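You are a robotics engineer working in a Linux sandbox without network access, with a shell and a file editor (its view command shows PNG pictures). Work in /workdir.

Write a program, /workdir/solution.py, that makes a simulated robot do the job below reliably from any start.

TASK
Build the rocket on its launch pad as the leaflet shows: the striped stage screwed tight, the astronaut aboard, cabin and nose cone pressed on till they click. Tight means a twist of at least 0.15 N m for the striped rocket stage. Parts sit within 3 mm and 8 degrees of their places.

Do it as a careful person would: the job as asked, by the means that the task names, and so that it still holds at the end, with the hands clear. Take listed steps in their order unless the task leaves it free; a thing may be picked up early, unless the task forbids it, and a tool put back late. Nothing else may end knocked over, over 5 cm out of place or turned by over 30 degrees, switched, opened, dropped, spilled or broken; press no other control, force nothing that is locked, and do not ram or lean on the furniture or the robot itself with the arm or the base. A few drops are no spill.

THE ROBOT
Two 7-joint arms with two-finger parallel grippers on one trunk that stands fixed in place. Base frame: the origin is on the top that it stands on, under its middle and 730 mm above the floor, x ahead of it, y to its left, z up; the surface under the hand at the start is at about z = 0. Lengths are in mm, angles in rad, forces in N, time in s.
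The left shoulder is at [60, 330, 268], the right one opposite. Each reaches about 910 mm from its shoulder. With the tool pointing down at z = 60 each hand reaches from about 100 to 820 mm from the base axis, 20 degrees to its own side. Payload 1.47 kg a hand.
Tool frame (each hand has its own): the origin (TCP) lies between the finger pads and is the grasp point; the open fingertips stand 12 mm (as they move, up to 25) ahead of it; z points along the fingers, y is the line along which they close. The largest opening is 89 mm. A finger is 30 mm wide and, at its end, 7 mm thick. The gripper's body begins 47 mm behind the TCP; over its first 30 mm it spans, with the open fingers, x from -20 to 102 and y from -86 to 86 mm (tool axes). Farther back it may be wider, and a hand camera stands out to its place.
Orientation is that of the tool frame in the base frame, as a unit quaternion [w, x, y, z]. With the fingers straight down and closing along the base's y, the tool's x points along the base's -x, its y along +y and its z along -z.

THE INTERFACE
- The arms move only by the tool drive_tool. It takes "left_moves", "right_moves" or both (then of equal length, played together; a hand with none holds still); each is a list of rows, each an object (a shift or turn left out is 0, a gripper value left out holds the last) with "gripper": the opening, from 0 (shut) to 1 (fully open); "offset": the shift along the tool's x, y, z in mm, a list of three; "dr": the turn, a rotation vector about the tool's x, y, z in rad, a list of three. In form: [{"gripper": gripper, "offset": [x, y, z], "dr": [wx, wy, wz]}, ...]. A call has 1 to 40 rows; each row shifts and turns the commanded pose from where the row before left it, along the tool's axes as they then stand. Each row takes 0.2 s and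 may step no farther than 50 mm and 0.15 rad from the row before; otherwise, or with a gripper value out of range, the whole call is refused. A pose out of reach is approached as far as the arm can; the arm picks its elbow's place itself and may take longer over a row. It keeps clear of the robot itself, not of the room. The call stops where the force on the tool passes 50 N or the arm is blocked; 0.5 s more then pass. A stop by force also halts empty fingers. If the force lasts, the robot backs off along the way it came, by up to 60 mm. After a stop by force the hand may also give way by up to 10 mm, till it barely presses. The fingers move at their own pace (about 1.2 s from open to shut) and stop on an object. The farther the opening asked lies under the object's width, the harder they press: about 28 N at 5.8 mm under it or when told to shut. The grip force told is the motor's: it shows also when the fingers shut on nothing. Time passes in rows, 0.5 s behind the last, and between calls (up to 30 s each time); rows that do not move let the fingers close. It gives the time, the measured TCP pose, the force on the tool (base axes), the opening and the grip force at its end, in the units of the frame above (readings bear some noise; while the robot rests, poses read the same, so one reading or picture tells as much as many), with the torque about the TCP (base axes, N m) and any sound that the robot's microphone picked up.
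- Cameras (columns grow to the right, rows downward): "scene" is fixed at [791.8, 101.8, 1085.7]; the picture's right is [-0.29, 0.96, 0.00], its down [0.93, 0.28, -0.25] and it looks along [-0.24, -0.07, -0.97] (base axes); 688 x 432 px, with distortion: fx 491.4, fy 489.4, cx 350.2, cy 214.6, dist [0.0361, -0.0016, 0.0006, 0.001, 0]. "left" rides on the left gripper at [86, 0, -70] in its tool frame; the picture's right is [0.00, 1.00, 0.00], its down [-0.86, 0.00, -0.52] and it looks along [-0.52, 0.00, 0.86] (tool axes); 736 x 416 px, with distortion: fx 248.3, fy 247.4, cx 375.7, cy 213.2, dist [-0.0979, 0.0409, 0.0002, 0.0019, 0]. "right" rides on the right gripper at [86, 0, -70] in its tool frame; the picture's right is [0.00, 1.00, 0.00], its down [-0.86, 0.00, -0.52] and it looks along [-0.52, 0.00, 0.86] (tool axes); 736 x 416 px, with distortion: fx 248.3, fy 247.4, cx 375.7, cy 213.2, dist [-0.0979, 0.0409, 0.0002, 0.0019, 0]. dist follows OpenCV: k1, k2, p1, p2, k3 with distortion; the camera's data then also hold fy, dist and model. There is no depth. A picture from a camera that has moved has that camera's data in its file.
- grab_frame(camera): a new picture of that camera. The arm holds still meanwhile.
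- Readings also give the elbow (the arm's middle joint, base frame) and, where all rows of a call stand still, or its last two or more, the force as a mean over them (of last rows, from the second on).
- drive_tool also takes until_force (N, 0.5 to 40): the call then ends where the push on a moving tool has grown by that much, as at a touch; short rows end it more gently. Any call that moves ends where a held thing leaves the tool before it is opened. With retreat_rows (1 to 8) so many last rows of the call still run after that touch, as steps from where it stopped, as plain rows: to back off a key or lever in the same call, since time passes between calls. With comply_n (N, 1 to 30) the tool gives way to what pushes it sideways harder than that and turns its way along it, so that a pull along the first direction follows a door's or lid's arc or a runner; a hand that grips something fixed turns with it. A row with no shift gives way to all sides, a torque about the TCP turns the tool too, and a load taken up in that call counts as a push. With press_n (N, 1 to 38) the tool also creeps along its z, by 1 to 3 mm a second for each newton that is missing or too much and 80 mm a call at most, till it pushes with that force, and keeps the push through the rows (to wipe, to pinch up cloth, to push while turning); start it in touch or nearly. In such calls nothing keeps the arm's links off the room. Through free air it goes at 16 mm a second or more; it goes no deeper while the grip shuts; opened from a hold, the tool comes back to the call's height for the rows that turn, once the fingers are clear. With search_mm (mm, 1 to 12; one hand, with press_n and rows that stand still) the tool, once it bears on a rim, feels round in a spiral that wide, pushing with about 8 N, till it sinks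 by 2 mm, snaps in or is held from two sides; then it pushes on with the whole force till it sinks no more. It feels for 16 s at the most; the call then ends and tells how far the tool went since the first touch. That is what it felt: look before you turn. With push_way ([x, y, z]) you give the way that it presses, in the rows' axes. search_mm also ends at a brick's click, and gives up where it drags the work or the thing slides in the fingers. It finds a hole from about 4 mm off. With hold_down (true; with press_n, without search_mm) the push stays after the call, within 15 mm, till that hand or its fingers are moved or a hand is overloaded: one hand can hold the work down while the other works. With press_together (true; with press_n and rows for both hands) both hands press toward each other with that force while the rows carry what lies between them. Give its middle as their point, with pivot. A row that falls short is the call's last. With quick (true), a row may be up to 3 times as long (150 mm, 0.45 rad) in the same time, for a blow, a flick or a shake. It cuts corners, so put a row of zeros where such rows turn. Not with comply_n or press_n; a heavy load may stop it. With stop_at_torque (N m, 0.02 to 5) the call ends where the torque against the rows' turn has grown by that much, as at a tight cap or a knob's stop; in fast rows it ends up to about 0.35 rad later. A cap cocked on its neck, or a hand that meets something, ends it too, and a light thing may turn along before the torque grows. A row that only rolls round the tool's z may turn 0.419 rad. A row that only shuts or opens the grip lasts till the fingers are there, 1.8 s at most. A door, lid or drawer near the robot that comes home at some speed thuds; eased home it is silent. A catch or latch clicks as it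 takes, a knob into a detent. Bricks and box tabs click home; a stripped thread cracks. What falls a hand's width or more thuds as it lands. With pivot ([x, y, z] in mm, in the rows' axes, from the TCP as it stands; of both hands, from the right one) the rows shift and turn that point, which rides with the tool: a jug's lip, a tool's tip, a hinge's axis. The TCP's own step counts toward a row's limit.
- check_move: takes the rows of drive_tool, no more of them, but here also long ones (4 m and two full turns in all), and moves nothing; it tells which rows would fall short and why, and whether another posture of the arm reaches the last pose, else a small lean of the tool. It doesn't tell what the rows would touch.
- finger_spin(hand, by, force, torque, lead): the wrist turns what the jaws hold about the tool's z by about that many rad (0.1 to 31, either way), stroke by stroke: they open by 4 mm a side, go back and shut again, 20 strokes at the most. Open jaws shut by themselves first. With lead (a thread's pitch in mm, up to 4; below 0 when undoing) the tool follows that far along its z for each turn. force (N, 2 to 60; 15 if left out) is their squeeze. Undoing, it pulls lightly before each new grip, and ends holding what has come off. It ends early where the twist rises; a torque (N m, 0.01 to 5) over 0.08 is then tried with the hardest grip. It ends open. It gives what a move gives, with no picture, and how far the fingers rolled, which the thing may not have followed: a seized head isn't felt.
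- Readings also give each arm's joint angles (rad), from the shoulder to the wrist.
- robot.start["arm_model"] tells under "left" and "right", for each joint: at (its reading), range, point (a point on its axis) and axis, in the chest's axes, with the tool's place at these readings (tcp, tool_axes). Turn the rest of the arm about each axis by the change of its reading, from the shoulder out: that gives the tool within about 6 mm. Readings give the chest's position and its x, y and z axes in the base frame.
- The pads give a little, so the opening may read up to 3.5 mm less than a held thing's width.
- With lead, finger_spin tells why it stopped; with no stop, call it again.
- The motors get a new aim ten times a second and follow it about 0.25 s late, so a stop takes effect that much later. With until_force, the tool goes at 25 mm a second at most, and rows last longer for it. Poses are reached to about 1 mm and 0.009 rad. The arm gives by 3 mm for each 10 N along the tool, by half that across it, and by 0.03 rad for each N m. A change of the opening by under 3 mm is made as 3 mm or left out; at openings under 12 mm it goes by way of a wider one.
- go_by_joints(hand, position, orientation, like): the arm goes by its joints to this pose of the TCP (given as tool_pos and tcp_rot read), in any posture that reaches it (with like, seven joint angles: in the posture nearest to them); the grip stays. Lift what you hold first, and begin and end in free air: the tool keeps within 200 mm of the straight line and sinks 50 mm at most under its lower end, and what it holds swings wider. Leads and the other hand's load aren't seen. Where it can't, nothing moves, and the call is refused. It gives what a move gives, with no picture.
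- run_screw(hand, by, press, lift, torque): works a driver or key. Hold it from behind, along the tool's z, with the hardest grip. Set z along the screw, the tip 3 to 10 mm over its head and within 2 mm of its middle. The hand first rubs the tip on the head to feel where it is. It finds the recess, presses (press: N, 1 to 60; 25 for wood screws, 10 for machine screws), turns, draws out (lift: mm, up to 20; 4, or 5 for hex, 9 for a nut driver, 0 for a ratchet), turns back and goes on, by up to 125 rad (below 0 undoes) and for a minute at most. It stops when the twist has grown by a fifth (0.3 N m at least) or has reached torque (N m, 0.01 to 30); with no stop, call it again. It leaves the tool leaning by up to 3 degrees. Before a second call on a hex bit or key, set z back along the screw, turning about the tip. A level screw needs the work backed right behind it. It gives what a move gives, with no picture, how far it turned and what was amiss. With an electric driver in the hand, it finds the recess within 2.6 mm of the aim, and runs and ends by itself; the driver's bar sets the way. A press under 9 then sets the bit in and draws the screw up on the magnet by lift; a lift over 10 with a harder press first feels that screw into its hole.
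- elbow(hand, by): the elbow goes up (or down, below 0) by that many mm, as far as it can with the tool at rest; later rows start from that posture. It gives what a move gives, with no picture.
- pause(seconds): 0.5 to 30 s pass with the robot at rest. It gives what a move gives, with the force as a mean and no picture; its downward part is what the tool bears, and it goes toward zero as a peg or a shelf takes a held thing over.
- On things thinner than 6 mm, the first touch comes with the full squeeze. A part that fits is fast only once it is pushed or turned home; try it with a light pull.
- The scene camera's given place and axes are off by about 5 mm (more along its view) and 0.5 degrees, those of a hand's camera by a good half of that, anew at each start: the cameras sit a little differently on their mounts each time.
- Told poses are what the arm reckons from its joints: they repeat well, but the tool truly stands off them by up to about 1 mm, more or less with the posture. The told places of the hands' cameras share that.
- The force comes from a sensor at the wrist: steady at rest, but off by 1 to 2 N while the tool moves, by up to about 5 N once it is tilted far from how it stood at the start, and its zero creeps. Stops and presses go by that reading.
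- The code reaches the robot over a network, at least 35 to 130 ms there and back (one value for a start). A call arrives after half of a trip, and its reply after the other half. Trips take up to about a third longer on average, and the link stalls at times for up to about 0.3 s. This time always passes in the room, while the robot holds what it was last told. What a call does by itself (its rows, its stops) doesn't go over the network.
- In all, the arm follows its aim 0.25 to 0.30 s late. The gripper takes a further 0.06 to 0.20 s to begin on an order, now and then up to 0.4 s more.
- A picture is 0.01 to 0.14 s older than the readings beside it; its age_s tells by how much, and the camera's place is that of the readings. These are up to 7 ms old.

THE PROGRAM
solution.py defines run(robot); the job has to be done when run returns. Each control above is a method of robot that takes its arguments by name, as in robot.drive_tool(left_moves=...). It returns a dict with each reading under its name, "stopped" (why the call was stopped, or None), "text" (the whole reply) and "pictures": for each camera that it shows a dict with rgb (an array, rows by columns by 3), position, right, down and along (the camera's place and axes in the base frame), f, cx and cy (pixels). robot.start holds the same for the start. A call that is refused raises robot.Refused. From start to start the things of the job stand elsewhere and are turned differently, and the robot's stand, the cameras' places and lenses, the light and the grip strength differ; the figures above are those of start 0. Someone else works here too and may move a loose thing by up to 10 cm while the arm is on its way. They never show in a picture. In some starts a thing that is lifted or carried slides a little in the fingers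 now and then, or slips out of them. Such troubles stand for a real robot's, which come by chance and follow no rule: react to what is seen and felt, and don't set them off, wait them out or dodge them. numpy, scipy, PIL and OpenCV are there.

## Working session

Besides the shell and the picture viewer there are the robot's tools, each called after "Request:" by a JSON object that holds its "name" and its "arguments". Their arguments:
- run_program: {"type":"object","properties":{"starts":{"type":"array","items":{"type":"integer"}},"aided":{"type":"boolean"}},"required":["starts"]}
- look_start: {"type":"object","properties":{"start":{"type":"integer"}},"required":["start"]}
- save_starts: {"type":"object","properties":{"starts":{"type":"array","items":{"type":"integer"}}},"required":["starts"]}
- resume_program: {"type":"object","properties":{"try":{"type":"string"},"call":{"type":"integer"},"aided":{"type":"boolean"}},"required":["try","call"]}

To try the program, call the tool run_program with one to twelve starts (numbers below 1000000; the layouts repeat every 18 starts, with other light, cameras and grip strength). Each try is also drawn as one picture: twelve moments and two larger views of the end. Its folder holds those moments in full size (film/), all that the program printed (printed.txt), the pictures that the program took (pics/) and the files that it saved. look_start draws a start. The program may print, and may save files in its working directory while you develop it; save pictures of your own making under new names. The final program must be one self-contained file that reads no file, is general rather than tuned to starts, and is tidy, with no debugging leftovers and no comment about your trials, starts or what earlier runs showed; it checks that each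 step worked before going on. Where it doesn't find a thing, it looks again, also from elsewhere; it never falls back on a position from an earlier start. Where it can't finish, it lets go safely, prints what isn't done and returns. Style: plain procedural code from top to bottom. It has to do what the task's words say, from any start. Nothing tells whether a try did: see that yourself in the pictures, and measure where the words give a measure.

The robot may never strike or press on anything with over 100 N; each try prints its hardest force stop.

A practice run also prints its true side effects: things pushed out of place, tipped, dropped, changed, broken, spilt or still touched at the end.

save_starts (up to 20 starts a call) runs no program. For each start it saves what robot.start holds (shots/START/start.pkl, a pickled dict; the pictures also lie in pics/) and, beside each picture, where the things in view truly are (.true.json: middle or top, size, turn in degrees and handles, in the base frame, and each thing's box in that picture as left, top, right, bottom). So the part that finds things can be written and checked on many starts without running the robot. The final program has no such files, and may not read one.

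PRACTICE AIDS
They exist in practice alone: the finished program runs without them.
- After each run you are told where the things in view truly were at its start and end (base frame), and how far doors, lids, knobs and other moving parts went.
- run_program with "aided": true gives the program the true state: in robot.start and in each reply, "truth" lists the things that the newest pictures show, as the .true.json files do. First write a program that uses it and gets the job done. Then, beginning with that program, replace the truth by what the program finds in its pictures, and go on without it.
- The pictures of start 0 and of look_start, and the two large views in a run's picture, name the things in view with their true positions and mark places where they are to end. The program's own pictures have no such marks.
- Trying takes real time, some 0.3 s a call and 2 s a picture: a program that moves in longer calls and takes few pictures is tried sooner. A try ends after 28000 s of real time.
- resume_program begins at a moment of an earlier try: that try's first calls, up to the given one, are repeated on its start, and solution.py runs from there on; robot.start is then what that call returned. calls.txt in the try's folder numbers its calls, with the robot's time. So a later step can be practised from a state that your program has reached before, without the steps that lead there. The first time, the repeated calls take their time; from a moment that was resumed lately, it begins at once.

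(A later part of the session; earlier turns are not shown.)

```bash
cd /workdir; cat tmp/dev.py tmp/collect.py src/z_dev.py tmp/t60.py; cat tmp/all15.sh tmp/all27.sh; ls runs/038_start103 runs/038_start103/pics runs/033_start103 runs/033_start103/pics runs/038_start210
```

```text
import pickle,time,sys
import glob
for f in sorted(glob.glob('/workdir/src/[a-m]_*.py')): exec(compile(open(f).read(),f,'exec'))
np.set_printoptions(precision=2,suppress=True,linewidth=170)
def load(run):
    sh=pickle.load(open(f'/workdir/runs/{run}/shots.pkl','rb'))
    out=[]
    for s in sh:
        v=make_view(s,s['hand'],s['gap'].get(s['hand']));v['tag']=s['tag'];v['truth']=s.get('truth');v['raw']=s['rgb'];v['gap']=s['gap'].get(s['hand']);out.append(v)
    return out
def truth(v,name):
    return [t for t in v['truth'] if name in t['name']]
def draw(v,things,size=330,half=None,others=(),at=None,label=''):
    shape,pose=things[0]
    c=project(v,carry(pose,shape['middle']) if at is None else np.array(at,float))
    if half is None: half=np.abs(project(v,carry(pose,shape['corners']))-c).max()*1.25
    k=size/(2*half)
    M=np.array([[k,0,size/2-k*c[0]],[0,k,size/2-k*c[1]]])
    im=cv2.warpAffine(np.ascontiguousarray(v['raw'][...,::-1]),M,(size,size),flags=cv2.INTER_CUBIC)
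    for shape,pose in things:
        P,T=seen_outline(v,shape,pose,others)
        if len(P)==0: continue
        g,d,cl=match_edges(v,P,T,2)
        for p,dd,cc in zip(project(v,P)@M[:,:2].T+M[:,2],d,cl):
            cv2.circle(im,(int(p[0]*16),int(p[1]*16)),14,(0,255,0) if abs(dd)<.8 and cc>.3 else (255,0,255),-1,cv2.LINE_AA,4)
    cv2.putText(im,label,(2,12),0,.42,(0,255,255),1)
    return im
def sheet(ims,cols=4,out='/workdir/tmp/a.png'):
    ims=list(ims)
    while len(ims)%cols: ims.append(np.zeros_like(ims[0]))
    cv2.imwrite(out,np.vstack([np.hstack(ims[i:i+cols]) for i in range(0,len(ims),cols)]))
def dimfit(build,par,groups,fixed=(),cams=False,reaches=(5,4,3,2,2,1.5,1.5),slack=(20,20,20,.5,.5,.5),others=(),psl=2.,vsl=.3):
    """groups: list of [pose, views]; par dict"""
    names=[k for k in par if k not in fixed];p0=dict(par)
    for reach in reaches:
        shape=build(**par);pert=[build(**dict(par,**{k:par[k]+.03})) for k in names]
        nv=sum(len(g[1]) for g in groups)
        n=len(names)+6*len(groups)+12+3*nv;Js=[];rs=[];iv=0;rr=[]
        for gi,(pose,views) in enumerate(groups):
            mid=carry(pose,shape['middle'])
            for v in views:
                P,T=seen_outline(v,shape,pose,others);iv+=1
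                if len(P)<5: continue
                g,d,cl=match_edges(v,P,T,reach);w=cl/(1+(d/(.4*reach))**2)/.6;rr.append(d[cl>.3])
                J=np.zeros((len(P),n));eye=carry(inverse(pose),camera_pose(v)[:3,3]);L=carry(inverse(pose),P)
                for k,sp in enumerate(pert):
                    Q,TQ=outline(sp,eye);D=((L[:,None]-Q[None])**2).sum(-1);j=D.argmin(1)
                    dd=Q[j]-L;dd-=TQ[j]*(dd*TQ[j]).sum(1,keepdims=True);dd[np.linalg.norm(dd,axis=1)>.1]=0
                    J[:,k]=((dd@pose[:3,:3].T)*g).sum(1)/.03
                o=len(names)+6*gi;J[:,o:o+6]=np.c_[g,np.cross(P-mid,g)]
                Cp=camera_pose(v);o=len(names)+6*len(groups)+6*(v['camera']=='right')
                J[:,o:o+6]=-np.c_[g@Cp[:3,:3],np.cross(P-Cp[:3,3],g)@Cp[:3,:3]]
                o=n-3*nv+3*(iv-1);J[:,o:o+3]=g
                Js.append(J*w[:,None]);rs.append(d*w)
        sl=np.r_[[psl]*len(names),list(slack)*len(groups),([5,5,5,.01,.01,.01] if cams else [1e-6]*6)*2,[vsl]*(3*nv)]
        Js.append(np.diag(1/sl));rs.append(np.zeros(n))
        x=np.linalg.lstsq(np.vstack(Js),np.concatenate(rs),rcond=None)[0]
        for k,nm in enumerate(names): par[nm]+=x[k]
        for gi,g in enumerate(groups):
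            o=len(names)+6*gi;g[0]=moved(g[0],x[o:o+6],carry(g[0],shape['middle']))
        for i,h in enumerate(HANDS):
            o=len(names)+6*len(groups)+6*i;STATE['mount error'][h]=STATE['mount error'][h]@frame(x[o:o+3],turn(x[o+3:o+6]))
    print({k:round(float(v),2) for k,v in par.items()},'mad px',round(float(np.median(np.abs(np.concatenate(rr)))),3),'view shifts rms',x[n-3*nv:].reshape(-1,3).std(0))
    for pose,_ in groups: print('  pose',pose[:3,3],'axis',pose[:3,2].round(3),'yaw',round(np.degrees(heading(pose[:3,0])),1))
    if cams:
        for h in HANDS: print(h,STATE['mount error'][h][:3,3],turn_vector(STATE['mount error'][h][:3,:3])*1000)
    return build(**par)
def plane(v,o,u,w,ur,vr,ppm=5,st=10):
    a=np.arange(ur[0],ur[1],1/ppm);b=np.arange(vr[1],vr[0],-1/ppm)
    m=project(v,np.array(o,float)+a[None,:,None]*np.array(u)+b[:,None,None]*np.array(w)).astype(np.float32)
    im=cv2.remap(np.ascontiguousarray(v['raw'][...,::-1]),m[...,0],m[...,1],cv2.INTER_CUBIC)
    for a in range(int(np.ceil(ur[0]/st))*st,ur[1],st):
        x=int((a-ur[0])*ppm);cv2.putText(im,str(a),(x+1,10),0,.35,(0,255,255),1);im[::8,x]=(0,255,255)
    for b in range(int(np.ceil(vr[0]/st))*st,vr[1],st):
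        y=min(int((vr[1]-b)*ppm),len(im)-1);cv2.putText(im,str(b),(1,y-1),0,.35,(0,255,255),1);im[y,::8]=(0,255,255)
    return im
def sideview(v,o,ax=Z,z0=-10):
    d=np.array(o)-camera_pose(v)[:3,3];u=unit(np.cross(d,ax))
    return plane(v,o,u,ax,(-38,38),(z0,z0+76))
def topview(v,o,yaw=0):
    return plane(v,o,level(np.radians(yaw)),level(np.radians(yaw+90)),(-38,38),(-38,38))

def load(run):
    sh=pickle.load(open(glob.glob(f'/workdir/runs/{run}*/shots.pkl')[0],'rb'))
    out=[]
    for s in sh:
        if 'arms' in s:
            STATE.update(arms=s['arms'],chest=s['chest'],now={**{h+'_joint angles':s['joints'][h] for h in HANDS},**{h+'_finger_gap':s['gap'][h] for h in HANDS},**{h+'_tool_pos':s['aim'][h][:3,3] for h in HANDS}})
        v=make_view(s,s['hand']);v.update(tag=s['tag'],truth=s.get('truth'),raw=s['rgb'],gap=s['gap'].get(s['hand']),s=s);out.append(v)
    if 'cal' in sh[-1]: STATE['mount error']=sh[-1]['cal']
    return out
def ls(sh):
    print(' '.join(f"{i}:{v['camera'][0]}:{v['tag']}@{v['s']['time']:.0f}" for i,v in enumerate(sh)))
def crop(v,at,half=70,size=420,label=''):
    c=project(v,np.array(at,float));k=size/(2*half)
    im=cv2.warpAffine(np.ascontiguousarray(v['raw'][...,::-1]),np.array([[k,0,size/2-k*c[0]],[0,k,size/2-k*c[1]]]),(size,size),flags=cv2.INTER_CUBIC)
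    cv2.putText(im,label,(2,12),0,.42,(0,255,255),1);return im
def rel(sh,i,j,h):
    v=dict(sh[j]);T=v['tool'] if v['camera']==h else v['s']['aim'][h]
    D=sh[i]['tool']@inverse(T);v['told']=D@v['told'];v['blockers']=[(a,D@b,c) for a,b,c in v['blockers']];return v

def restore(v):
    """STATE as it was when the picture was taken"""
    s=v['s'];STATE['things'].clear()
    for n,p in s['things'].items(): note(n,p.copy())
    for n,p in s.get('inhand',{}).items():
        if n in STATE['things']: STATE['things'][n]['in hand']=p.copy()
    STATE['rocket']=list(s.get('rocket',[]));STATE['held']=dict(s['held']);STATE['mount error']=dict(s['cal']);STATE['table']=dict(s.get('table',{}))
WORDS=dict(pad='launch pad', nozzle='nozzle', tail='tail', ring='locking', fin='rocket fin', astronaut='astro', stage='stage', cabin='cabin', nose='nose', leaflet='leaflet')
def tru(v,name,m=None):
    T=[t for t in v['truth'] or [] if WORDS.get(kind_of(name),name) in t['name']]
    if m is None: m=middle_of(name)
    return min(T,key=lambda t:np.linalg.norm(m-t['centre'])) if T else None
def pose_state(v):
    restore(v);s=v['s'];STATE['aim']=dict(s['aim']);STATE.update(arms=s['arms'],chest=s['chest'])
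    STATE['now']={**{k+'_joint angles':s['joints'][k] for k in HANDS},**{k+'_finger_gap':s['gap'][k] for k in HANDS},**{k+'_tool_pos':s['aim'][k][:3,3] for k in HANDS}}
# dev: collects survey and close pictures, helped by the truth where the survey fails
STOP_AT = 0
_TRUE = {}
_watch0 = _watch
def _watch(truth, camera):
    for t in truth:
        if 'centre' in t: _TRUE[t['name']] = t
_find0 = find
def find(names, views, middle, within, least=0.1):
    got = _find0(names, views, middle, within, least)
    for n in names:
        if n in ('pad', 'fin board', 'hull board') and n not in got:
            t = _TRUE[{'pad': 'launch pad'}.get(n, n)]; print('TRUTH USED', n)
            note(n, shift(*t['centre'][:2], 0) @ spin(np.radians(t['yaw'] - 90 * (n != 'pad')))); got.append(n)
    return got
def study_pad():
    middle, views = middle_of("pad"), []
    for hand in HANDS:
        park(other_hand(hand)); views += look_round(hand, middle - 12 * Z, ALL_ROUND)
    _find0(["pad"], views, middle, 140); print('   pad shares', np.round([judge(SHAPES["pad"], pose_of("pad"), [v])[1] for v in views], 2))
    calibrate(["pad"], views, (5, 3, 2, 2, 1.5, 1.5))
    for name in ('nozzle', 'tail', 'ring', 'stage', 'cabin', 'astronaut', 'nose', 'fin 2'):
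        T = [t for n, t in _TRUE.items() if _WORDS[kind_of(name)] in n]
        if not T: continue
        c = middle_of(name) if name in FINS else np.array(T[0]['centre'], float); _STEP[0] = name
        hand = nearest_hands(c)[0]; park(other_hand(hand)); close_views(hand, c, name)
def close_views(hand, c, name):
    views = look_closely(hand, c)
    if views: search(next((g for g in LOOK_ALIKES if name in g), (name,)), views, c, 130)

# ---- development wrapper (not part of the final program)
import pickle, time as _time, traceback, os, sys
np.set_printoptions(precision=2, suppress=True, linewidth=200)
_SHOTS = []
_snap = snap
def snap(camera, tag=''):
    r = STATE["robot"].grab_frame(camera=camera); pic = r["pictures"][camera]
    f = sys._getframe(1); tag = f.f_code.co_name
    while tag in ('look_round', 'sight_on_rocket', 'look_closely'): f = f.f_back; tag = f.f_code.co_name
    _SHOTS.append(dict(pic, tag=tag + ':' + _STEP[0], hand=camera, gap={h: finger_gap(h) for h in HANDS}, truth=r.get('truth'),
                       things={n: t['pose'].copy() for n, t in STATE['things'].items()}, held=dict(STATE['held']), time=STATE['now']['time_s'],
                       inhand={n: t['in hand'].copy() for n, t in STATE['things'].items() if 'in hand' in t}, rocket=list(STATE['rocket']), table=dict(STATE['table']),
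                       cal={k: v.copy() for k, v in STATE['mount error'].items()}, aim={h: told_pose(h) for h in HANDS}, joints={h: joint_angles(h) for h in HANDS}, arms=STATE['arms'], chest=STATE['chest']))
    if r.get('truth'): STATE['truth'] = r['truth']; _watch(r['truth'], camera)
    return make_view(pic, camera)
_LAST = {}
def _watch(truth, camera):
    for t in truth:
        if 'centre' not in t: continue
        c = np.array(t['centre'], float); key = t['name']
        if 'fin' in key and 'board' not in key or [u['name'] for u in truth].count(key) > 1 or 'plug' in key: continue
        if key in _LAST and np.linalg.norm(c - _LAST[key]) > 4 and _WORDS.get(kind_of(_STEP[0]), '?') not in key: print('TRUTH moved', key, _LAST[key], c, 'at', STATE['now']['time_s'], 'step', _STEP[0])
        _LAST[key] = c
    n = STATE['held'].get(camera)
    if n:
        T = [t for t in truth if _WORDS[kind_of(n)] in t['name']]
        if T:
            p = told_pose(camera) @ STATE['things'][n]['in hand']; m = carry(p, SHAPES[kind_of(n)]['middle'])
            t = min(T, key=lambda t: np.linalg.norm(m - t['centre'])); d = told_pose(camera)[:3, :3].T @ (t['centre'] - m); dt = t['tilt'] - np.degrees(np.arccos(np.clip(p[2, 2], -1, 1)))
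            print('TRUTH slid' if np.linalg.norm(d) > 4 or abs(dt) > 4 else '   truth in hand', n, d.round(1), 'dtilt', round(dt, 1))
_act = act
def act(control, **a):
    try: return _act(control, **a)
    finally:
        r = STATE['now']
        h = a.get('hand') or ('left' if 'left_moves' in a else 'right')
        extra = [l for l in r['text'].split('\n') if not l.startswith(('time_s', 'left_', 'right_', 'chest', 'left joints', 'right joints', 'hardest', 'stops so'))]
        extra = [l for l in extra if 'as much as was asked' not in l and 'torque grew by the amount' not in l]
        if extra or VERBOSE:
            print('   .', r['time_s'], control, h, {k: v for k, v in a.items() if 'moves' not in k and k not in ('hand', 'position', 'orientation', 'like')} or '', r[h + '_tool_pos'], 'F', r[h + '_wrist_force'], 'gap', r[h + '_finger_gap'], ' | '.join(extra)[:330])
VERBOSE = False
_STEP = ['']
_WORDS = dict(pad='launch pad', nozzle='nozzle', tail='tail', ring='locking', fin='rocket fin', astronaut='astro', stage='stage', cabin='cabin', nose='nose', leaflet='leaflet')
def _vs_truth(name, pose):
    m = carry(pose, SHAPES[kind_of(name)]['middle'])
    T = [t for t in STATE.get('truth') or [] if _WORDS.get(kind_of(name), name) in t['name']]
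    s = f"at {m.round(1)} tilt {np.degrees(np.arccos(np.clip(pose[2, 2], -1, 1))):.0f}"
    if not T: return s
    t = min(T, key=lambda t: np.linalg.norm(m - t['centre']))
    return s + f" | truth off {(m - t['centre']).round(1)} tilt {t['tilt']} dyaw {np.degrees(wrap(heading(pose[:3, 0]) - np.radians(t['yaw']), LOOKS[kind_of(name)][1] or 1e-9)):.1f}"
_search = search
def search(names, views, middle, within):
    r = _search(names, views, middle, within)
    for n in names: print('   search', n, len(views), within, f'{r[n][0]:.2f} {_vs_truth(n, r[n][1])}' if n in r else 'none')
    return r
_do_step = do_step
def do_step(step, name):
    k = STEPS.index((step, name))
    if k < STATE.get('resume at', 0): return True
    STATE['resume at'] = k
    if not STATE.pop('just resumed', False): checkpoint(f'{k} {step.__name__} {name}')
    _STEP[0] = name
    if k >= STOP_AT: raise Trouble('dev stop')
    return _do_step(step, name)
STOP_AT = 99
LIMIT = 3000
def checkpoint(tag):
    os.makedirs('/workdir/ckpt', exist_ok=True)
    act('pause', seconds=0.5)
    keep = {k: v for k, v in STATE.items() if k not in ('robot', 'now', 'truth')}
    keep['things'] = {n: {k: v for k, v in t.items() if k not in ('shape', 'views')} for n, t in STATE['things'].items()}
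    pickle.dump(keep, open('/workdir/ckpt/%s.pkl' % _key(STATE['now']), 'wb'))
    print('==', tag, 'time', STATE['now']['time_s'], 'call', _CALLS[0], 'real', round(_time.time() - _T0[0]), 'shots', len(_SHOTS), flush=True)
def _key(r):
    return '%.1f_%.0f_%.0f' % (r['time_s'], r['left_tool_pos'][0], r['right_tool_pos'][0])
_survey = survey
def survey():
    robot = STATE['robot']
    if robot.start['time_s'] < 1:
        _survey(); print('   leaflet', _vs_truth('leaflet', pose_of('leaflet'))); print('   pad', _vs_truth('pad', pose_of('pad')), {k: np.r_[v[:3, 3], turn_vector(v[:3, :3]) * 1000].round(1).tolist() for k, v in STATE['mount error'].items()}); return
    import glob
    files = glob.glob('/workdir/ckpt/*.pkl')
    parts = lambda f: [float(x) for x in os.path.basename(f)[:-4].split('_')]
    off = lambda f: abs(parts(f)[0] - robot.start['time_s']) + abs(parts(f)[1] - robot.start['left_tool_pos'][0]) + abs(parts(f)[2] - robot.start['right_tool_pos'][0])
    print('resumed', min(files, key=off), off(min(files, key=off)))
    STATE.update(pickle.load(open(min(files, key=off), 'rb')), robot=robot, now=robot.start)
    STATE['just resumed'] = True
    for n, t in STATE['things'].items(): t['shape'] = SHAPES[t['kind']]
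_CALLS = [0]; _T0 = [0]
class _Counting:
    def __init__(self, robot): self.robot, self.start = robot, robot.start
    def __getattr__(self, name):
        f = getattr(self.robot, name)
        if name == 'Refused': return f
        def call(**a):
            _CALLS[0] += 1
            if _time.time() - _T0[0] > LIMIT: raise RuntimeError('dev time limit')
            return f(**a)
        return call
def show(tag, pose, ref=None):
    p = pose if ref is None else inverse(ref) @ pose
    print('  ', tag, p[:3, 3], 'deg', np.degrees(turn_vector(p[:3, :3])))
_run = run
def run(robot):
    t0 = _T0[0] = _time.time(); c0 = _time.process_time()
    log = open('log.txt', 'w', buffering=1); out = sys.stdout; sys.stdout = log
    try: _run(_Counting(robot))
    except Exception: traceback.print_exc(file=log)
    finally:
        pickle.dump(_SHOTS, open('shots.pkl', 'wb'))
        print('real', round(_time.time() - t0), 'cpu', round(_time.process_time() - c0), 'pictures', len(_SHOTS), 'sim', STATE['now']['time_s'])
        sys.stdout = out; log.close()
        print(''.join(l for l in open('log.txt') if not l.startswith(('  ', '=='))))
exec(open('/workdir/tmp/dev.py').read())
sh=load(sys.argv[1]);ls(sh)
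ims=[cv2.resize(np.ascontiguousarray(sh[int(i)]['raw'][...,::-1]),(736,416)) for i in sys.argv[2:]]
if ims: sheet(ims,2)
cd /workdir; export OMP_NUM_THREADS=1
python3 tmp/t15.py 18 19 20 21 22 23 24 25 26 > tmp/o1.txt 2>&1 & python3 tmp/t15.py 27 28 29 30 31 32 33 34 35 > tmp/o2.txt 2>&1; wait; cat tmp/o1.txt tmp/o2.txt
cd /workdir; export OMP_NUM_THREADS=1
python3 tmp/t27.py $1 18 19 20 21 22 23 24 25 26 > tmp/o1.txt 2>&1 & python3 tmp/t27.py $1 27 28 29 30 31 32 33 34 35 > tmp/o2.txt 2>&1; wait; paste tmp/o1.txt tmp/o2.txt
runs/033_start103:
calls.txt
film
film.png
pics
printed.txt
solution.py

runs/033_start103/pics:
000_left.json
000_left.png
000_right.json
000_right.png
000_scene.json
000_scene.png
006_left.json
006_left.png
009_left.json
009_left.png
011_left.json
011_left.png
015_right.json
015_right.png
017_right.json
017_right.png
020_right.json
020_right.png
023_scene.json
023_scene.png
026_left.json
026_left.png
028_left.json
028_left.png
031_left.json
031_left.png
033_left.json
033_left.png
037_right.json
037_right.png
039_right.json
039_right.png
042_right.json
042_right.png
044_right.json
044_right.png
047_scene.json
047_scene.png

runs/038_start103:
calls.txt
film
film.png
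log.txt
pics
printed.txt
solution.py

runs/038_start103/pics:
000_left.json
000_left.png
000_right.json
000_right.png
000_scene.json
000_scene.png
006_left.json
006_left.png
009_left.json
009_left.png
011_left.json
011_left.png
015_right.json
015_right.png
017_right.json
017_right.png
020_right.json
020_right.png
022_scene.json
022_scene.png
025_left.json
025_left.png
027_left.json
027_left.png
030_left.json
030_left.png
032_left.json
032_left.png
036_right.json
036_right.png
038_right.json
038_right.png
041_right.json
041_right.png
043_right.json
043_right.png
046_scene.json
046_scene.png
049_left.json
049_left.png

runs/038_start210:
calls.txt
film
film.png
log.txt
pics
printed.txt
shots.pkl
solution.py
```

View /workdir/runs/033_start104/film.png

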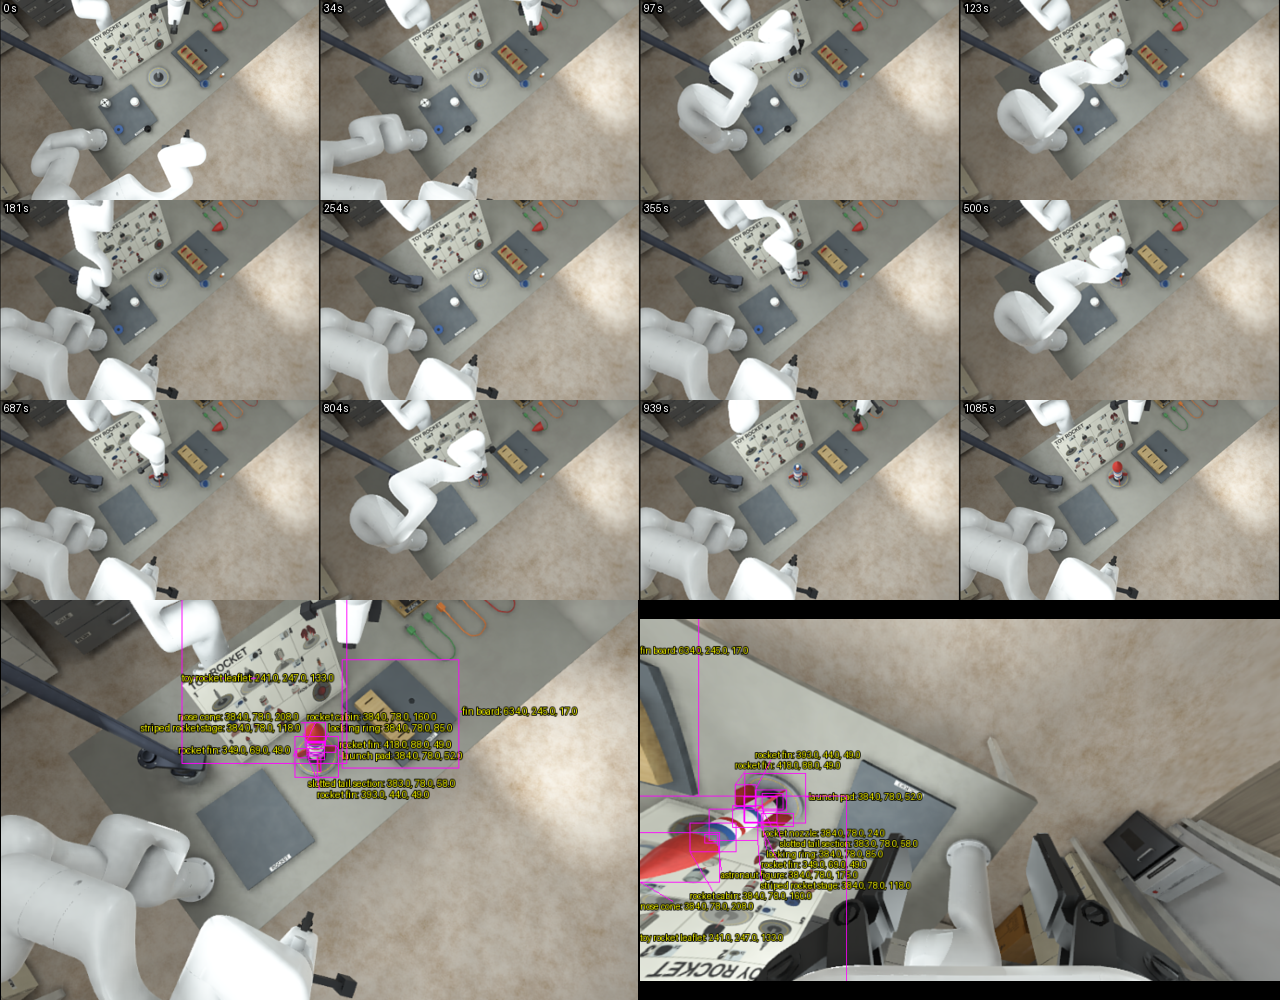

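```bash
cd /workdir; ls runs/033_start104/film; cat runs/033_start104/printed.txt; tail -5 runs/033_start104/calls.txt; ls runs/033_start104/pics | tail -12; cat tmp/t15.py
```

```text
00_0s.png
01_34s.png
02_97s.png
03_123s.png
04_181s.png
05_254s.png
06_355s.png
07_500s.png
08_687s.png
09_804s.png
10_939s.png
11_1085s.png
put_on tail: the left hand can't bring the tail to the rocket
no free place for the tail
Not done: nothing
598 1075.9 s drive_tool
599 1076.7 s drive_tool
600 1079.2 s drive_tool
601 1080.8 s drive_tool
602 1085.0 s go_by_joints
617_right.json
617_right.png
621_right.json
621_right.png
626_right.json
626_right.png
631_right.json
631_right.png
637_right.json
637_right.png
641_left.json
641_left.png
src=open('/workdir/tmp/t11.py').read();exec(src[:src.index("if __name__")])
import os
DEBUG=bool(os.environ.get('D'))
def add(name,pose): STATE['things'][name]=dict(kind=kind_of(name),shape=SHAPES[kind_of(name)],pose=pose)
for s in map(int,sys.argv[1:]):
    STATE['things'].clear();sh=load(f'01[67]_start{s}');T=truths(s);gauge_table(sh);line=[];t0=time.time();add('stand',np.eye(4))
    for names in (('leaflet',),('fin board','hull board'),('pad',),None,('nozzle',),('stage','tail'),('cabin','ring'),('nose',),('astronaut',)):
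        if names is None:
            calibrate([n for n in FURNITURE[1:] if n in STATE['things']],sh,(8,5,3,2,1.5))
            if DEBUG: print({k:np.r_[v[:3,3],turn_vector(v[:3,:3])*1000] for k,v in STATE['mount error'].items()})
            for k,n in enumerate(FINS): add(n,pose_of('fin board')@shift(-84.6,-65+50*k,13))
            continue
        found=search(names,sh,np.array([420.,0,0]),680)
        for name in names:
            tr=[t for t in T if t[0]==name][0]
            if DEBUG: print('   true',name,tr[2]['centre'],tr[2]['tilt'])
            if name not in found: line.append(f'{name}: NONE!!');continue
            q,p=found[name];add(name,p);S=SHAPES[name]
            d=np.linalg.norm((carry(p,S['middle'])-tr[2]['centre'])[:2])
            tilt=np.degrees(np.arccos(p[2,2]))-tr[2]['tilt']
            yaw=np.degrees(wrap(heading(p[:3,0])-np.radians(tr[2]['yaw']),LOOKS[name][1] or 1e-9)) if name in FURNITURE else tilt
            line.append(f"{name[:4]} {q:.2f} {d:.0f}/{yaw:.0f}"+('!!' if d>12 else '?' if abs(yaw)>20 else ''))
    print(s,' | '.join(line),f'{time.time()-t0:.0f}s',flush=True)
```

```bash
cd /workdir; cat src/i_grasp.py src/m_main.py
```

```text
# ------------------------------------------------------------------------------------ handling

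# For each kind of part: its width between the pads; the point that it is put on by and how far the
# fingertips go past that point; and the height on its axis that it is turned over by.
GRIPS = {
    "nozzle": (41.5, (0, 0, 4), 2, 6),
    "tail": (48, (0, 0, 30), 11, 22),
    "fin": (4, (29, 0, 39), 11, None),
    "ring": (52, (0, 0, 5), 3, 5),
    "stage": (48, (0, 0, 36), 12, 30),
    "cabin": (48, (0, 0, 24), 11, 20),
    "astronaut": (16, (0, 0, 37), 6, 19),
    "nose": (55, (0, 0, 13), 8, 12),
}
APPROACH = 45
LYING = {"nose": 2.0, "nozzle": 1.97}  # how far the axis of a lying cone is from upright
FIN_SPAN = 45  # from the back of a fin's rib to its outer edge
HAND_OVER = 13  # how much higher a fin is taken from the other hand
FIN_STANCE = spin(-0.58, Y)  # a loose fin stands on its tip and the foot of its rib


def grasp_pose(kind, azimuth):
    """The tool's pose, in the part's frame, that a kind of part is put on with."""
    width, point, bite, _ = GRIPS[kind]
    return pointing_down(point, azimuth) @ shift(z=bite - finger_reach(width))


def turns_of(kind):
    """The turns about its axis that leave a kind of part as it was."""
    return {"fin": np.zeros(1), "tail": np.arange(4) * np.pi / 2}.get(kind, np.arange(16) * np.pi / 8)


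def open_grasps(hand, name, grasps, costs, width):
    """Yields those of some grasps that the hand can make, the easiest first: each one's index and
    cost, the fingers' opening and the posture that the approach starts from. One that failed costs more."""
    thing = STATE["things"][name]
    tools, body = thing["pose"] @ np.array(grasps), np.array([ball for ball in hand_balls(width) if ball[3] > 10])
    fair = np.array([k for k, tool in enumerate(tools) if tool[2, 2] < -0.35 and abs(tool[2, 1]) < 0.4
                     and (depth(thing["shape"], carry(grasps[k], body[:, :3])) + body[:, 3]).max() < 0], int)
    for tried in STATE["grasps tried"]:
        unlike = np.linalg.norm((tools - tried)[:, :3, 3], axis=1) / 15 + np.linalg.norm((tools - tried)[:, :3, :3], axis=(1, 2))
        costs = costs + 10 * np.exp(-unlike ** 2)
    for gap in (width + 16, width + 8)[:2 * bool(len(fair))]:
        joints, effort = postures(hand, tools[fair] @ shift(z=finger_reach(width) - finger_reach(gap)), gap, spare=[name], least=0.3)
        effort += np.array(costs)[fair] + 6 * np.abs(tools[fair, 2, 1]) + 3 * (1 + tools[fair, 2, 2]) + 3 * (gap < width + 16)
        for k in np.argsort(effort)[:min(12, np.isfinite(effort).sum())]:
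            way = straight_way(hand, joints[k], tools[fair[k]] @ shift(z=-APPROACH))
            if way is not None and clearance(hand, way, gap, spare=[name]) > 0.3:
                yield fair[k], effort[k], gap, way[-1]


def best_grasp(hand, name, grasps, costs, width, sequel):
    """The easiest of some grasps that the hand can get to, counting what sequel says it costs to
    go on from there. Gives the cost, the grasp, the part's width in it, the opening and the posture."""
    best = (np.inf,)
    for k, cost, gap, posture in open_grasps(hand, name, grasps, costs, width):
        if cost + 0.3 < best[0]:
            cost += sequel(k)
            if cost < best[0] and plan_travel(hand, pose_of(name) @ grasps[k] @ shift(z=-APPROACH), posture):
                best = cost, grasps[k], width, gap, posture
    return best


def plan_mounting(hand, name, seats):
    """The best grasp for putting a part on one of its seats."""
    kind = kind_of(name)
    azimuths = np.array([0, np.pi]) if kind == "fin" else heading(pose_of(name)[2, :3]) + np.arange(24) * np.pi / 12
    grasps = [grasp_pose(kind, azimuth) for azimuth in azimuths]
    return best_grasp(hand, name, grasps, 2.5 * (azimuths > 0) * (kind == "fin"), GRIPS[kind][0],
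                      lambda k: postures(hand, [seat @ grasps[k] for seat in seats], GRIPS[kind][0], spare=[name], least=0.3)[1].min())


def free_spots(name):
    """The three places on the boards that are farthest from other parts, for each board."""
    spots = []
    for board, places in (("hull board", itertools.product((-60, 0, 60), (-80, 0, 80))), ("fin board", ((55, -80), (55, 80)))):
        if board in STATE["things"]:
            points = carry(pose_of(board), np.array([(x, y, 12.0) for x, y in places]))
            room = np.min([-depth(thing["shape"], carry(inverse(thing["pose"]), points + 10 * Z))
                           for other, thing in STATE["things"].items() if other not in (name, board)], 0)
            spots += [points[k] for k in np.argsort(-room)[:3] if room[k] > 50]
    return spots


def side_grasp(kind, azimuth, lean):
    """The tool's pose, in the part's frame, that takes a round part across its axis."""
    width, _, _, height = GRIPS[kind]
    return pointing_down(height * Z, azimuth, lean) @ shift(z=min(width / 3, 11) - finger_reach(width))


def plan_setting_down(hand, name, grasp):
    """Ways to set down a part that is held by a grasp, the best first: each one's cost and tool pose.
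    It may lean as far as it rights itself from; else it is laid where a next grasp can stand it up."""
    shape, kind = SHAPES[kind_of(name)], kind_of(name)
    standing = FIN_STANCE @ grasp if name in FINS else grasp
    lean, side = angle_between(standing[:3, 2], -Z), np.sign(standing[2, 0] + 1e-9)
    steady = 0.1 if name in FINS else 0.65 * np.arctan2(shape["corners"][:, 0].max(), shape["middle"][2])
    spots = sorted(free_spots(name), key=lambda spot: np.linalg.norm(spot - shoulder_of(hand)))[:3]
    ways = [(np.inf, None)]
    for left, price in ((0, 0), (steady / 2, 1), (steady, 5), (LYING.get(kind, np.pi / 2), 14)):
        if price < ways[0][0] and abs(lean - left) < 1.2 and left < 2 * lean + 0.01 and spots:
            tools = np.array([pointing_down(spot, yaw, side * (lean - left)) for spot in spots for yaw in np.arange(8) * np.pi / 4])
            tools[:, 2, 3] -= (carry(inverse(grasp), shape["corners"]) @ tools[0, 2, :3]).min()
            parts = tools @ inverse(grasp)
            costs = price + postures(hand, tools, GRIPS[kind][0] + 14, spare=[name], least=0.3)[1]
            costs += np.linalg.norm((parts[:, :3, 3] + 200 * parts[:, :3, 2] - TABLE_MIDDLE)[:, :2], axis=1) / 200
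            if left > 1 and name not in FINS:
                again = [side_grasp(kind, heading(parts[0, 2, :3]) + azimuth, tilt) for azimuth, tilt in ((0, 1.1), (np.pi, -1.1))]
                efforts = [postures(hand, parts @ other, GRIPS[kind][0] + 16, spare=[name], least=0.3)[1] for other in again]
                costs += np.min(efforts, 0).clip(0, 10)
            ways = sorted(ways + list(zip(costs, tools)), key=lambda way: way[0])
    return ways


def plan_turning(hand, name):
    """The best grasp for setting a round part down elsewhere, upright if it can be."""
    up = pose_of(name)[2, :3]
    choices = [(heading(up) + azimuth, lean, lift) for azimuth in (np.arange(12) * np.pi / 6 if abs(up[2]) > 0.8 else (0, np.pi))
               for lean in np.arange(-2.6, 2.61, 0.2 + 0.2 * (abs(up[2]) > 0.8)) for lift in (0, 4, 8)]
    grasps = [shift(*lift * up) @ side_grasp(name, azimuth, lean) for azimuth, lean, lift in choices]
    return best_grasp(hand, name, grasps, [0.3 * lift + 4 * abs(lean) for _, lean, lift in choices], GRIPS[name][0],
                      lambda k: plan_setting_down(hand, name, grasps[k])[0][0])


def plan_edge_grasp(hand, name):
    """The best grasp for taking a fin that lies flat by its rib and its outer edge."""
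    up, lifts = np.sign(pose_of(name)[2, 1]) * Y, np.arange(5.0)
    across = frame((FIN_SPAN / 2, 0, 25), np.array([-Z, np.cross(up, Z), -up]).T)
    grasps = [across @ shift(z=2.5 - lift - finger_reach(FIN_SPAN)) for lift in lifts]
    return best_grasp(hand, name, grasps, 2 * lifts, FIN_SPAN, lambda k: 0)


def fit_in_hand(name, view):
    """How a held part sits in the fingers: as it did, unless the view bears out a slide clearly better."""
    thing, tool = STATE["things"][name], view["tool"]
    shape, others = thing["shape"], solids([name], tool[:3, 3], 150)
    ahead, roll = (0.12, 0.004) if name in FINS else (1, 0.1)
    poses = [fit(shape, tool @ thing["in hand"], [view], (3, 2, 1.5), (ahead, 0.2, 0.15, 0.004, 0.003, roll), tool[:3, :3], others)]
    for slide, swivel in itertools.product((0, 3, 6, 10, -3), (0, 0.12, -0.12)):
        pose = tool @ shift(z=slide) @ spin(swivel, Y) @ thing["in hand"]
        poses.append(fit(shape, pose, [view], (5, 3, 2, 1.5), (ahead, 0.3, 4, 0.01, 0.1, roll), tool[:3, :3], others))
    evidence = [(edge_support(shape, pose, [view], others) - 0.2).sum() for pose in poses]
    print('   in hand evidence', np.round(evidence))  # DEV
    evidence[0] += 0.15 * abs(evidence[0]) + 5
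    best = poses[np.argmax(evidence)]
    pixels = np.abs(project(view, carry(best, shape["corners"])) - project(view, carry(poses[0], shape["corners"]))).max()
    print('   pixels', pixels)  # DEV
    return inverse(tool) @ (poses[0] if name in FINS and pixels < 4.5 else best)


def look_in_hand(hand):
    """Measures how the part sits in the fingers. Gives the view."""
    view, name = snap(hand), STATE["held"][hand]
    thing = STATE["things"][name]
    was = thing["in hand"]  # DEV
    thing["in hand"] = fit_in_hand(name, view)
    show('in hand', thing["in hand"] @ inverse(was))  # DEV
    note(name, view["tool"] @ thing["in hand"])
    return view


def pick_up(hand, name, views, grasp, width, gap, posture):
    """Takes a part by a planned grasp, after a last look, and lifts it. For the edges of a flat fin
    the fingertips go down to what it lies on. If the other hand holds the part, that lets go."""
    thing = STATE["things"][name]
    STATE["grasps tried"].append(thing["pose"] @ grasp)
    set_gap(hand, gap)
    if not travel(hand, thing["pose"] @ grasp @ shift(z=-APPROACH), posture):
        raise Trouble(f"the {hand} hand did not get to the {name}")
    view = snap(hand)
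    before = thing["pose"]  # DEV
    measure(name, views + [view])
    share = judge(thing["shape"], thing["pose"], [view], solids([name], middle_of(name), 150))[1]
    show(f'last look, share {share:.2f}', thing["pose"], before)  # DEV
    if share < 0.11:
        raise Trouble(f"the {name} is no longer where it was")
    tare(hand)
    drive(hand, thing["pose"] @ grasp @ shift(z=-30), 20)
    drive(hand, thing["pose"] @ grasp, 4, until_force=6)
    if np.linalg.norm((told_pose(hand) - thing["pose"] @ grasp)[:3, 3]) > 3:
        raise Trouble(f"the fingers met something beside the {name}")
    if width == FIN_SPAN:
        drive(hand, STATE["aim"][hand] @ shift(z=7), 1.3, until_force=3)
        print('   floor', told_pose(hand)[2, 3] - finger_reach(gap), felt(hand))  # DEV
        bear_down(hand, 0, 1)
        grasp = inverse(thing["pose"]) @ told_pose(hand)
    gap = set_gap(hand, 0)
    print('   gripped', name, gap, STATE["now"][hand + "_gripper_force"])  # DEV
    if not max(width - 3.6, 1.5) < gap < width + 3:
        raise Trouble(f"the fingers missed the {name}")
    if STATE["held"][other_hand(hand)]:
        back_off(other_hand(hand))
    STATE["held"][hand], thing["in hand"], thing["width"] = name, inverse(grasp), gap
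    drive(hand, shift(z=35) @ STATE["aim"][hand], 12)
    look_in_hand(hand)


def back_off(hand):
    """Opens the fingers and draws them back."""
    STATE["held"][hand] = None
    set_gap(hand, max(finger_gap(hand) + 14, 20))
    drive(hand, STATE["aim"][hand] @ shift(z=-APPROACH), 15)


def set_down(hand):
    """Sets the held part down on a free place of a board."""
    name = STATE["held"][hand]
    thing = STATE["things"][name]
    for _ in range(3):
        grasp = inverse(thing["in hand"])
        goals = [tool for cost, tool in plan_setting_down(hand, name, grasp)[:8] if np.isfinite(cost)]
        goal = next((tool for tool in goals if visit(hand, [shift(z=25) @ tool], 2) is not None), None)
        if goal is None:
            raise Trouble(f"no free place for the {name}")
        look_in_hand(hand)
        if angle_between(thing["in hand"][:3, 2], grasp[2, :3]) < 0.06:
            break
    print('   set down lean', np.degrees(angle_between(thing["pose"][:3, 2], Z)).round(), 'tool', np.degrees(angle_between(goal[:3, 2], -Z)).round(), middle_of(name))  # DEV
    tare(hand)
    drive(hand, shift(z=-8) @ goal, 2.5, until_force=3)
    bear_down(hand, 0, 1)
    back_off(hand)
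    axis = thing["pose"][:3, 2]
    if axis[2] > 0.7 and name not in FINS:
        thing["pose"] = frame(thing["pose"][:3, 3] * [1, 1, 0] + 12 * Z, swing(axis, Z) @ thing["pose"][:3, :3])


def choose_hand(hand, planner, easy):
    """Plans a grasp with a hand and, unless that is easy, with the other one too. Gives the better hand, its cost and its plan."""
    costs = []
    for hand in (hand, other_hand(hand), hand):
        park(other_hand(hand))
        cost, *plan = planner(hand)
        print('   planned', hand, cost)  # DEV
        if cost < easy or costs and cost <= costs[-1]:
            break
        costs.append(cost)
    return hand, cost, plan


def plan_slides(name):
    """The shifts by which a part can slide freely, those that end with the most room for a hand first."""
    thing, middle = STATE["things"][name], middle_of(name)
    spots = carry(thing["pose"], thing["shape"]["spots"][:150]) + 2 * Z
    slides = np.array([[distance * level(angle) for distance in range(15, 136, 15)] for angle in np.arange(16) * np.pi / 8])
    room, head_room = 25, 120
    for key, other in STATE["things"].items():
        if key != name:
            back, raised = inverse(other["pose"]), 14 * Z * (key in FURNITURE[1:] and spots[:, 2].min() > 10)
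            room = np.minimum(room, -depth(other["shape"], carry(back, spots + raised + slides[:, :, None])).max(2))
            head_room = np.minimum(head_room, -depth(other["shape"], carry(back, middle * [1, 1, 0] + 130 * Z + slides)))
    worth = room + head_room - (np.linalg.norm(slides, axis=2) + np.linalg.norm(middle + slides - TABLE_MIDDLE, axis=2)) / 12
    for place in thing.setdefault("slid from", []) + [middle]:
        worth -= 60 * np.exp(-((middle + slides - place) ** 2).sum(2) / 35 ** 2)
    worth -= 30 * np.cumsum(room < 1.5, axis=1)
    return [slides[way, worth[way].argmax()] for way in np.argsort(-worth.max(1))]


def drag_clear(name):
    """Slides a part that can't be taken toward more room, with shut fingertips on top of it."""
    thing = STATE["things"][name]
    spots = carry(thing["pose"], thing["shape"]["spots"])
    close = spots[np.linalg.norm((spots - spots.mean(0))[:, :2], axis=1) < 14]
    top = np.r_[spots.mean(0)[:2], close[:, 2].max() if len(close) else spots[:, 2].max()]
    tools = np.array([pointing_down(top, yaw, pitch) @ shift(z=-finger_reach(0))
                      for pitch in (0, 0.4, -0.4) for yaw in np.arange(12) * np.pi / 6])
    for slide, hand in itertools.product(plan_slides(name)[:5], nearest_hands(top)):
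        park(other_hand(hand))
        set_gap(hand, 0)
        costs = sum(postures(hand, shift(*share * slide + 6 * Z) @ tools, spare=[name], least=0.3)[1]
                    for share in np.linspace(0, 1, 5))
        k = visit(hand, shift(z=APPROACH) @ tools, 2, costs / 2 + 5 * (1 + tools[:, 2, 2]))
        if k is not None:
            thing["slid from"].append(middle_of(name))
            tare(hand)
            if drive(hand, shift(z=-12) @ tools[k], 4, until_force=3)["stopped"]:
                bear_down(hand, 5, 2)
                drive(hand, shift(*slide) @ STATE["aim"][hand], 2.5, until_force=10)
            note(name, shift(*(told_pose(hand) - tools[k])[:2, 3]) @ thing["pose"])
            drive(hand, shift(z=APPROACH) @ STATE["aim"][hand], 12)
            return
    raise Trouble(f"no way to get at the {name}")


def rearrange(hand, name, views):
    """Moves a part that is badly placed for taking to a free place, upright if it can."""
    hand, cost, plan = choose_hand(hand, lambda hand: plan_turning(hand, name), 20)
    if np.isfinite(cost):
        pick_up(hand, name, views, *plan)
        set_down(hand)
    else:
        drag_clear(name)


def hand_over(giver, name):
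    """Holds a fin upright for the other hand, which takes it by its faces. Gives that hand."""
    taker, side, grasp = other_hand(giver), (1 if giver == "left" else -1), inverse(STATE["things"][name]["in hand"])
    grasps = [shift(z=HAND_OVER) @ grasp_pose("fin", azimuth) for azimuth in (0, np.pi)]
    poses = np.array([shift(x, side * y, 190) @ spin(-side * angle - heading(grasp[:3, 2]))
                      for x in (440, 520) for y in (-120, 0, 120) for angle in (0.8, 1.2, 1.6)])
    if visit(giver, poses @ grasp, prices=np.min([postures(taker, poses @ other, least=-np.inf)[1] for other in grasps], 0)) is None:
        raise Trouble(f"the {giver} hand can't hold out the {name}")
    views = look_closely(taker, middle_of(name))
    if not views or not find([name], views, middle_of(name), 30):
        raise Trouble(f"the {name} is not seen in the {giver} hand")
    cost, *plan = best_grasp(taker, name, grasps, (0, 2.5), GRIPS["fin"][0], lambda k: 0)
    if np.isinf(cost):
        raise Trouble(f"the {taker} hand can't take over the {name}")
    pick_up(taker, name, views, *plan)
    park(giver)
    return taker


# ------------------------------------------------------------------------------------- the job

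STEPS = [(make_room, "pad"), (put_on, "nozzle"), (put_on, "tail"), *[(put_on, fin) for fin in FINS], (put_on, "ring"),
         (put_on, "stage"), (screw_tight, "stage"), (put_on, "cabin"), (press_home, "cabin"), (put_on, "astronaut"),
         (put_on, "nose"), (press_home, "nose")]


def lay_down(hand):
    """Lowers the held part straight down till it touches."""
    tare(hand)
    lower(hand, 0, 4, 3)


def free_hands():
    """Brings both hands clear and empty after a step that failed."""
    for hand in HANDS:
        for way in (set_down, lay_down):
            try:
                if STATE["held"][hand]:
                    drive(hand, shift(z=50 * (way is set_down)) @ STATE["aim"][hand], 10)
                    way(hand)
            except (Trouble, STATE["robot"].Refused) as trouble:
                print(trouble)
        if STATE["aim"][hand][2, 3] < 280 or STATE["held"][hand]:
            back_off(hand)


def do_step(step, name):
    """Tries a step till it works, five times at the most. Tells whether it did."""
    for attempt in range(5):
        try:
            step(name, attempt)
            return True
        except (Trouble, STATE["robot"].Refused) as trouble:
            print(f"{step.__name__} {name}: {trouble}")
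            free_hands()
    return False


def run(robot):
    begin(robot)
    homes = {hand: shift(z=max(0, 350 - pose[2, 3])) @ pose for hand, pose in STATE["aim"].items()}
    done = 0
    try:
        survey()
        while done < len(STEPS) and do_step(*STEPS[done]):
            done += 1
        for hand in HANDS:
            visit(hand, [homes[hand]])
    except (Trouble, robot.Refused) as trouble:
        print(trouble)
    print("Not done:", ", ".join(f"{step.__name__} {name}" for step, name in STEPS[done:]) or "nothing")
```

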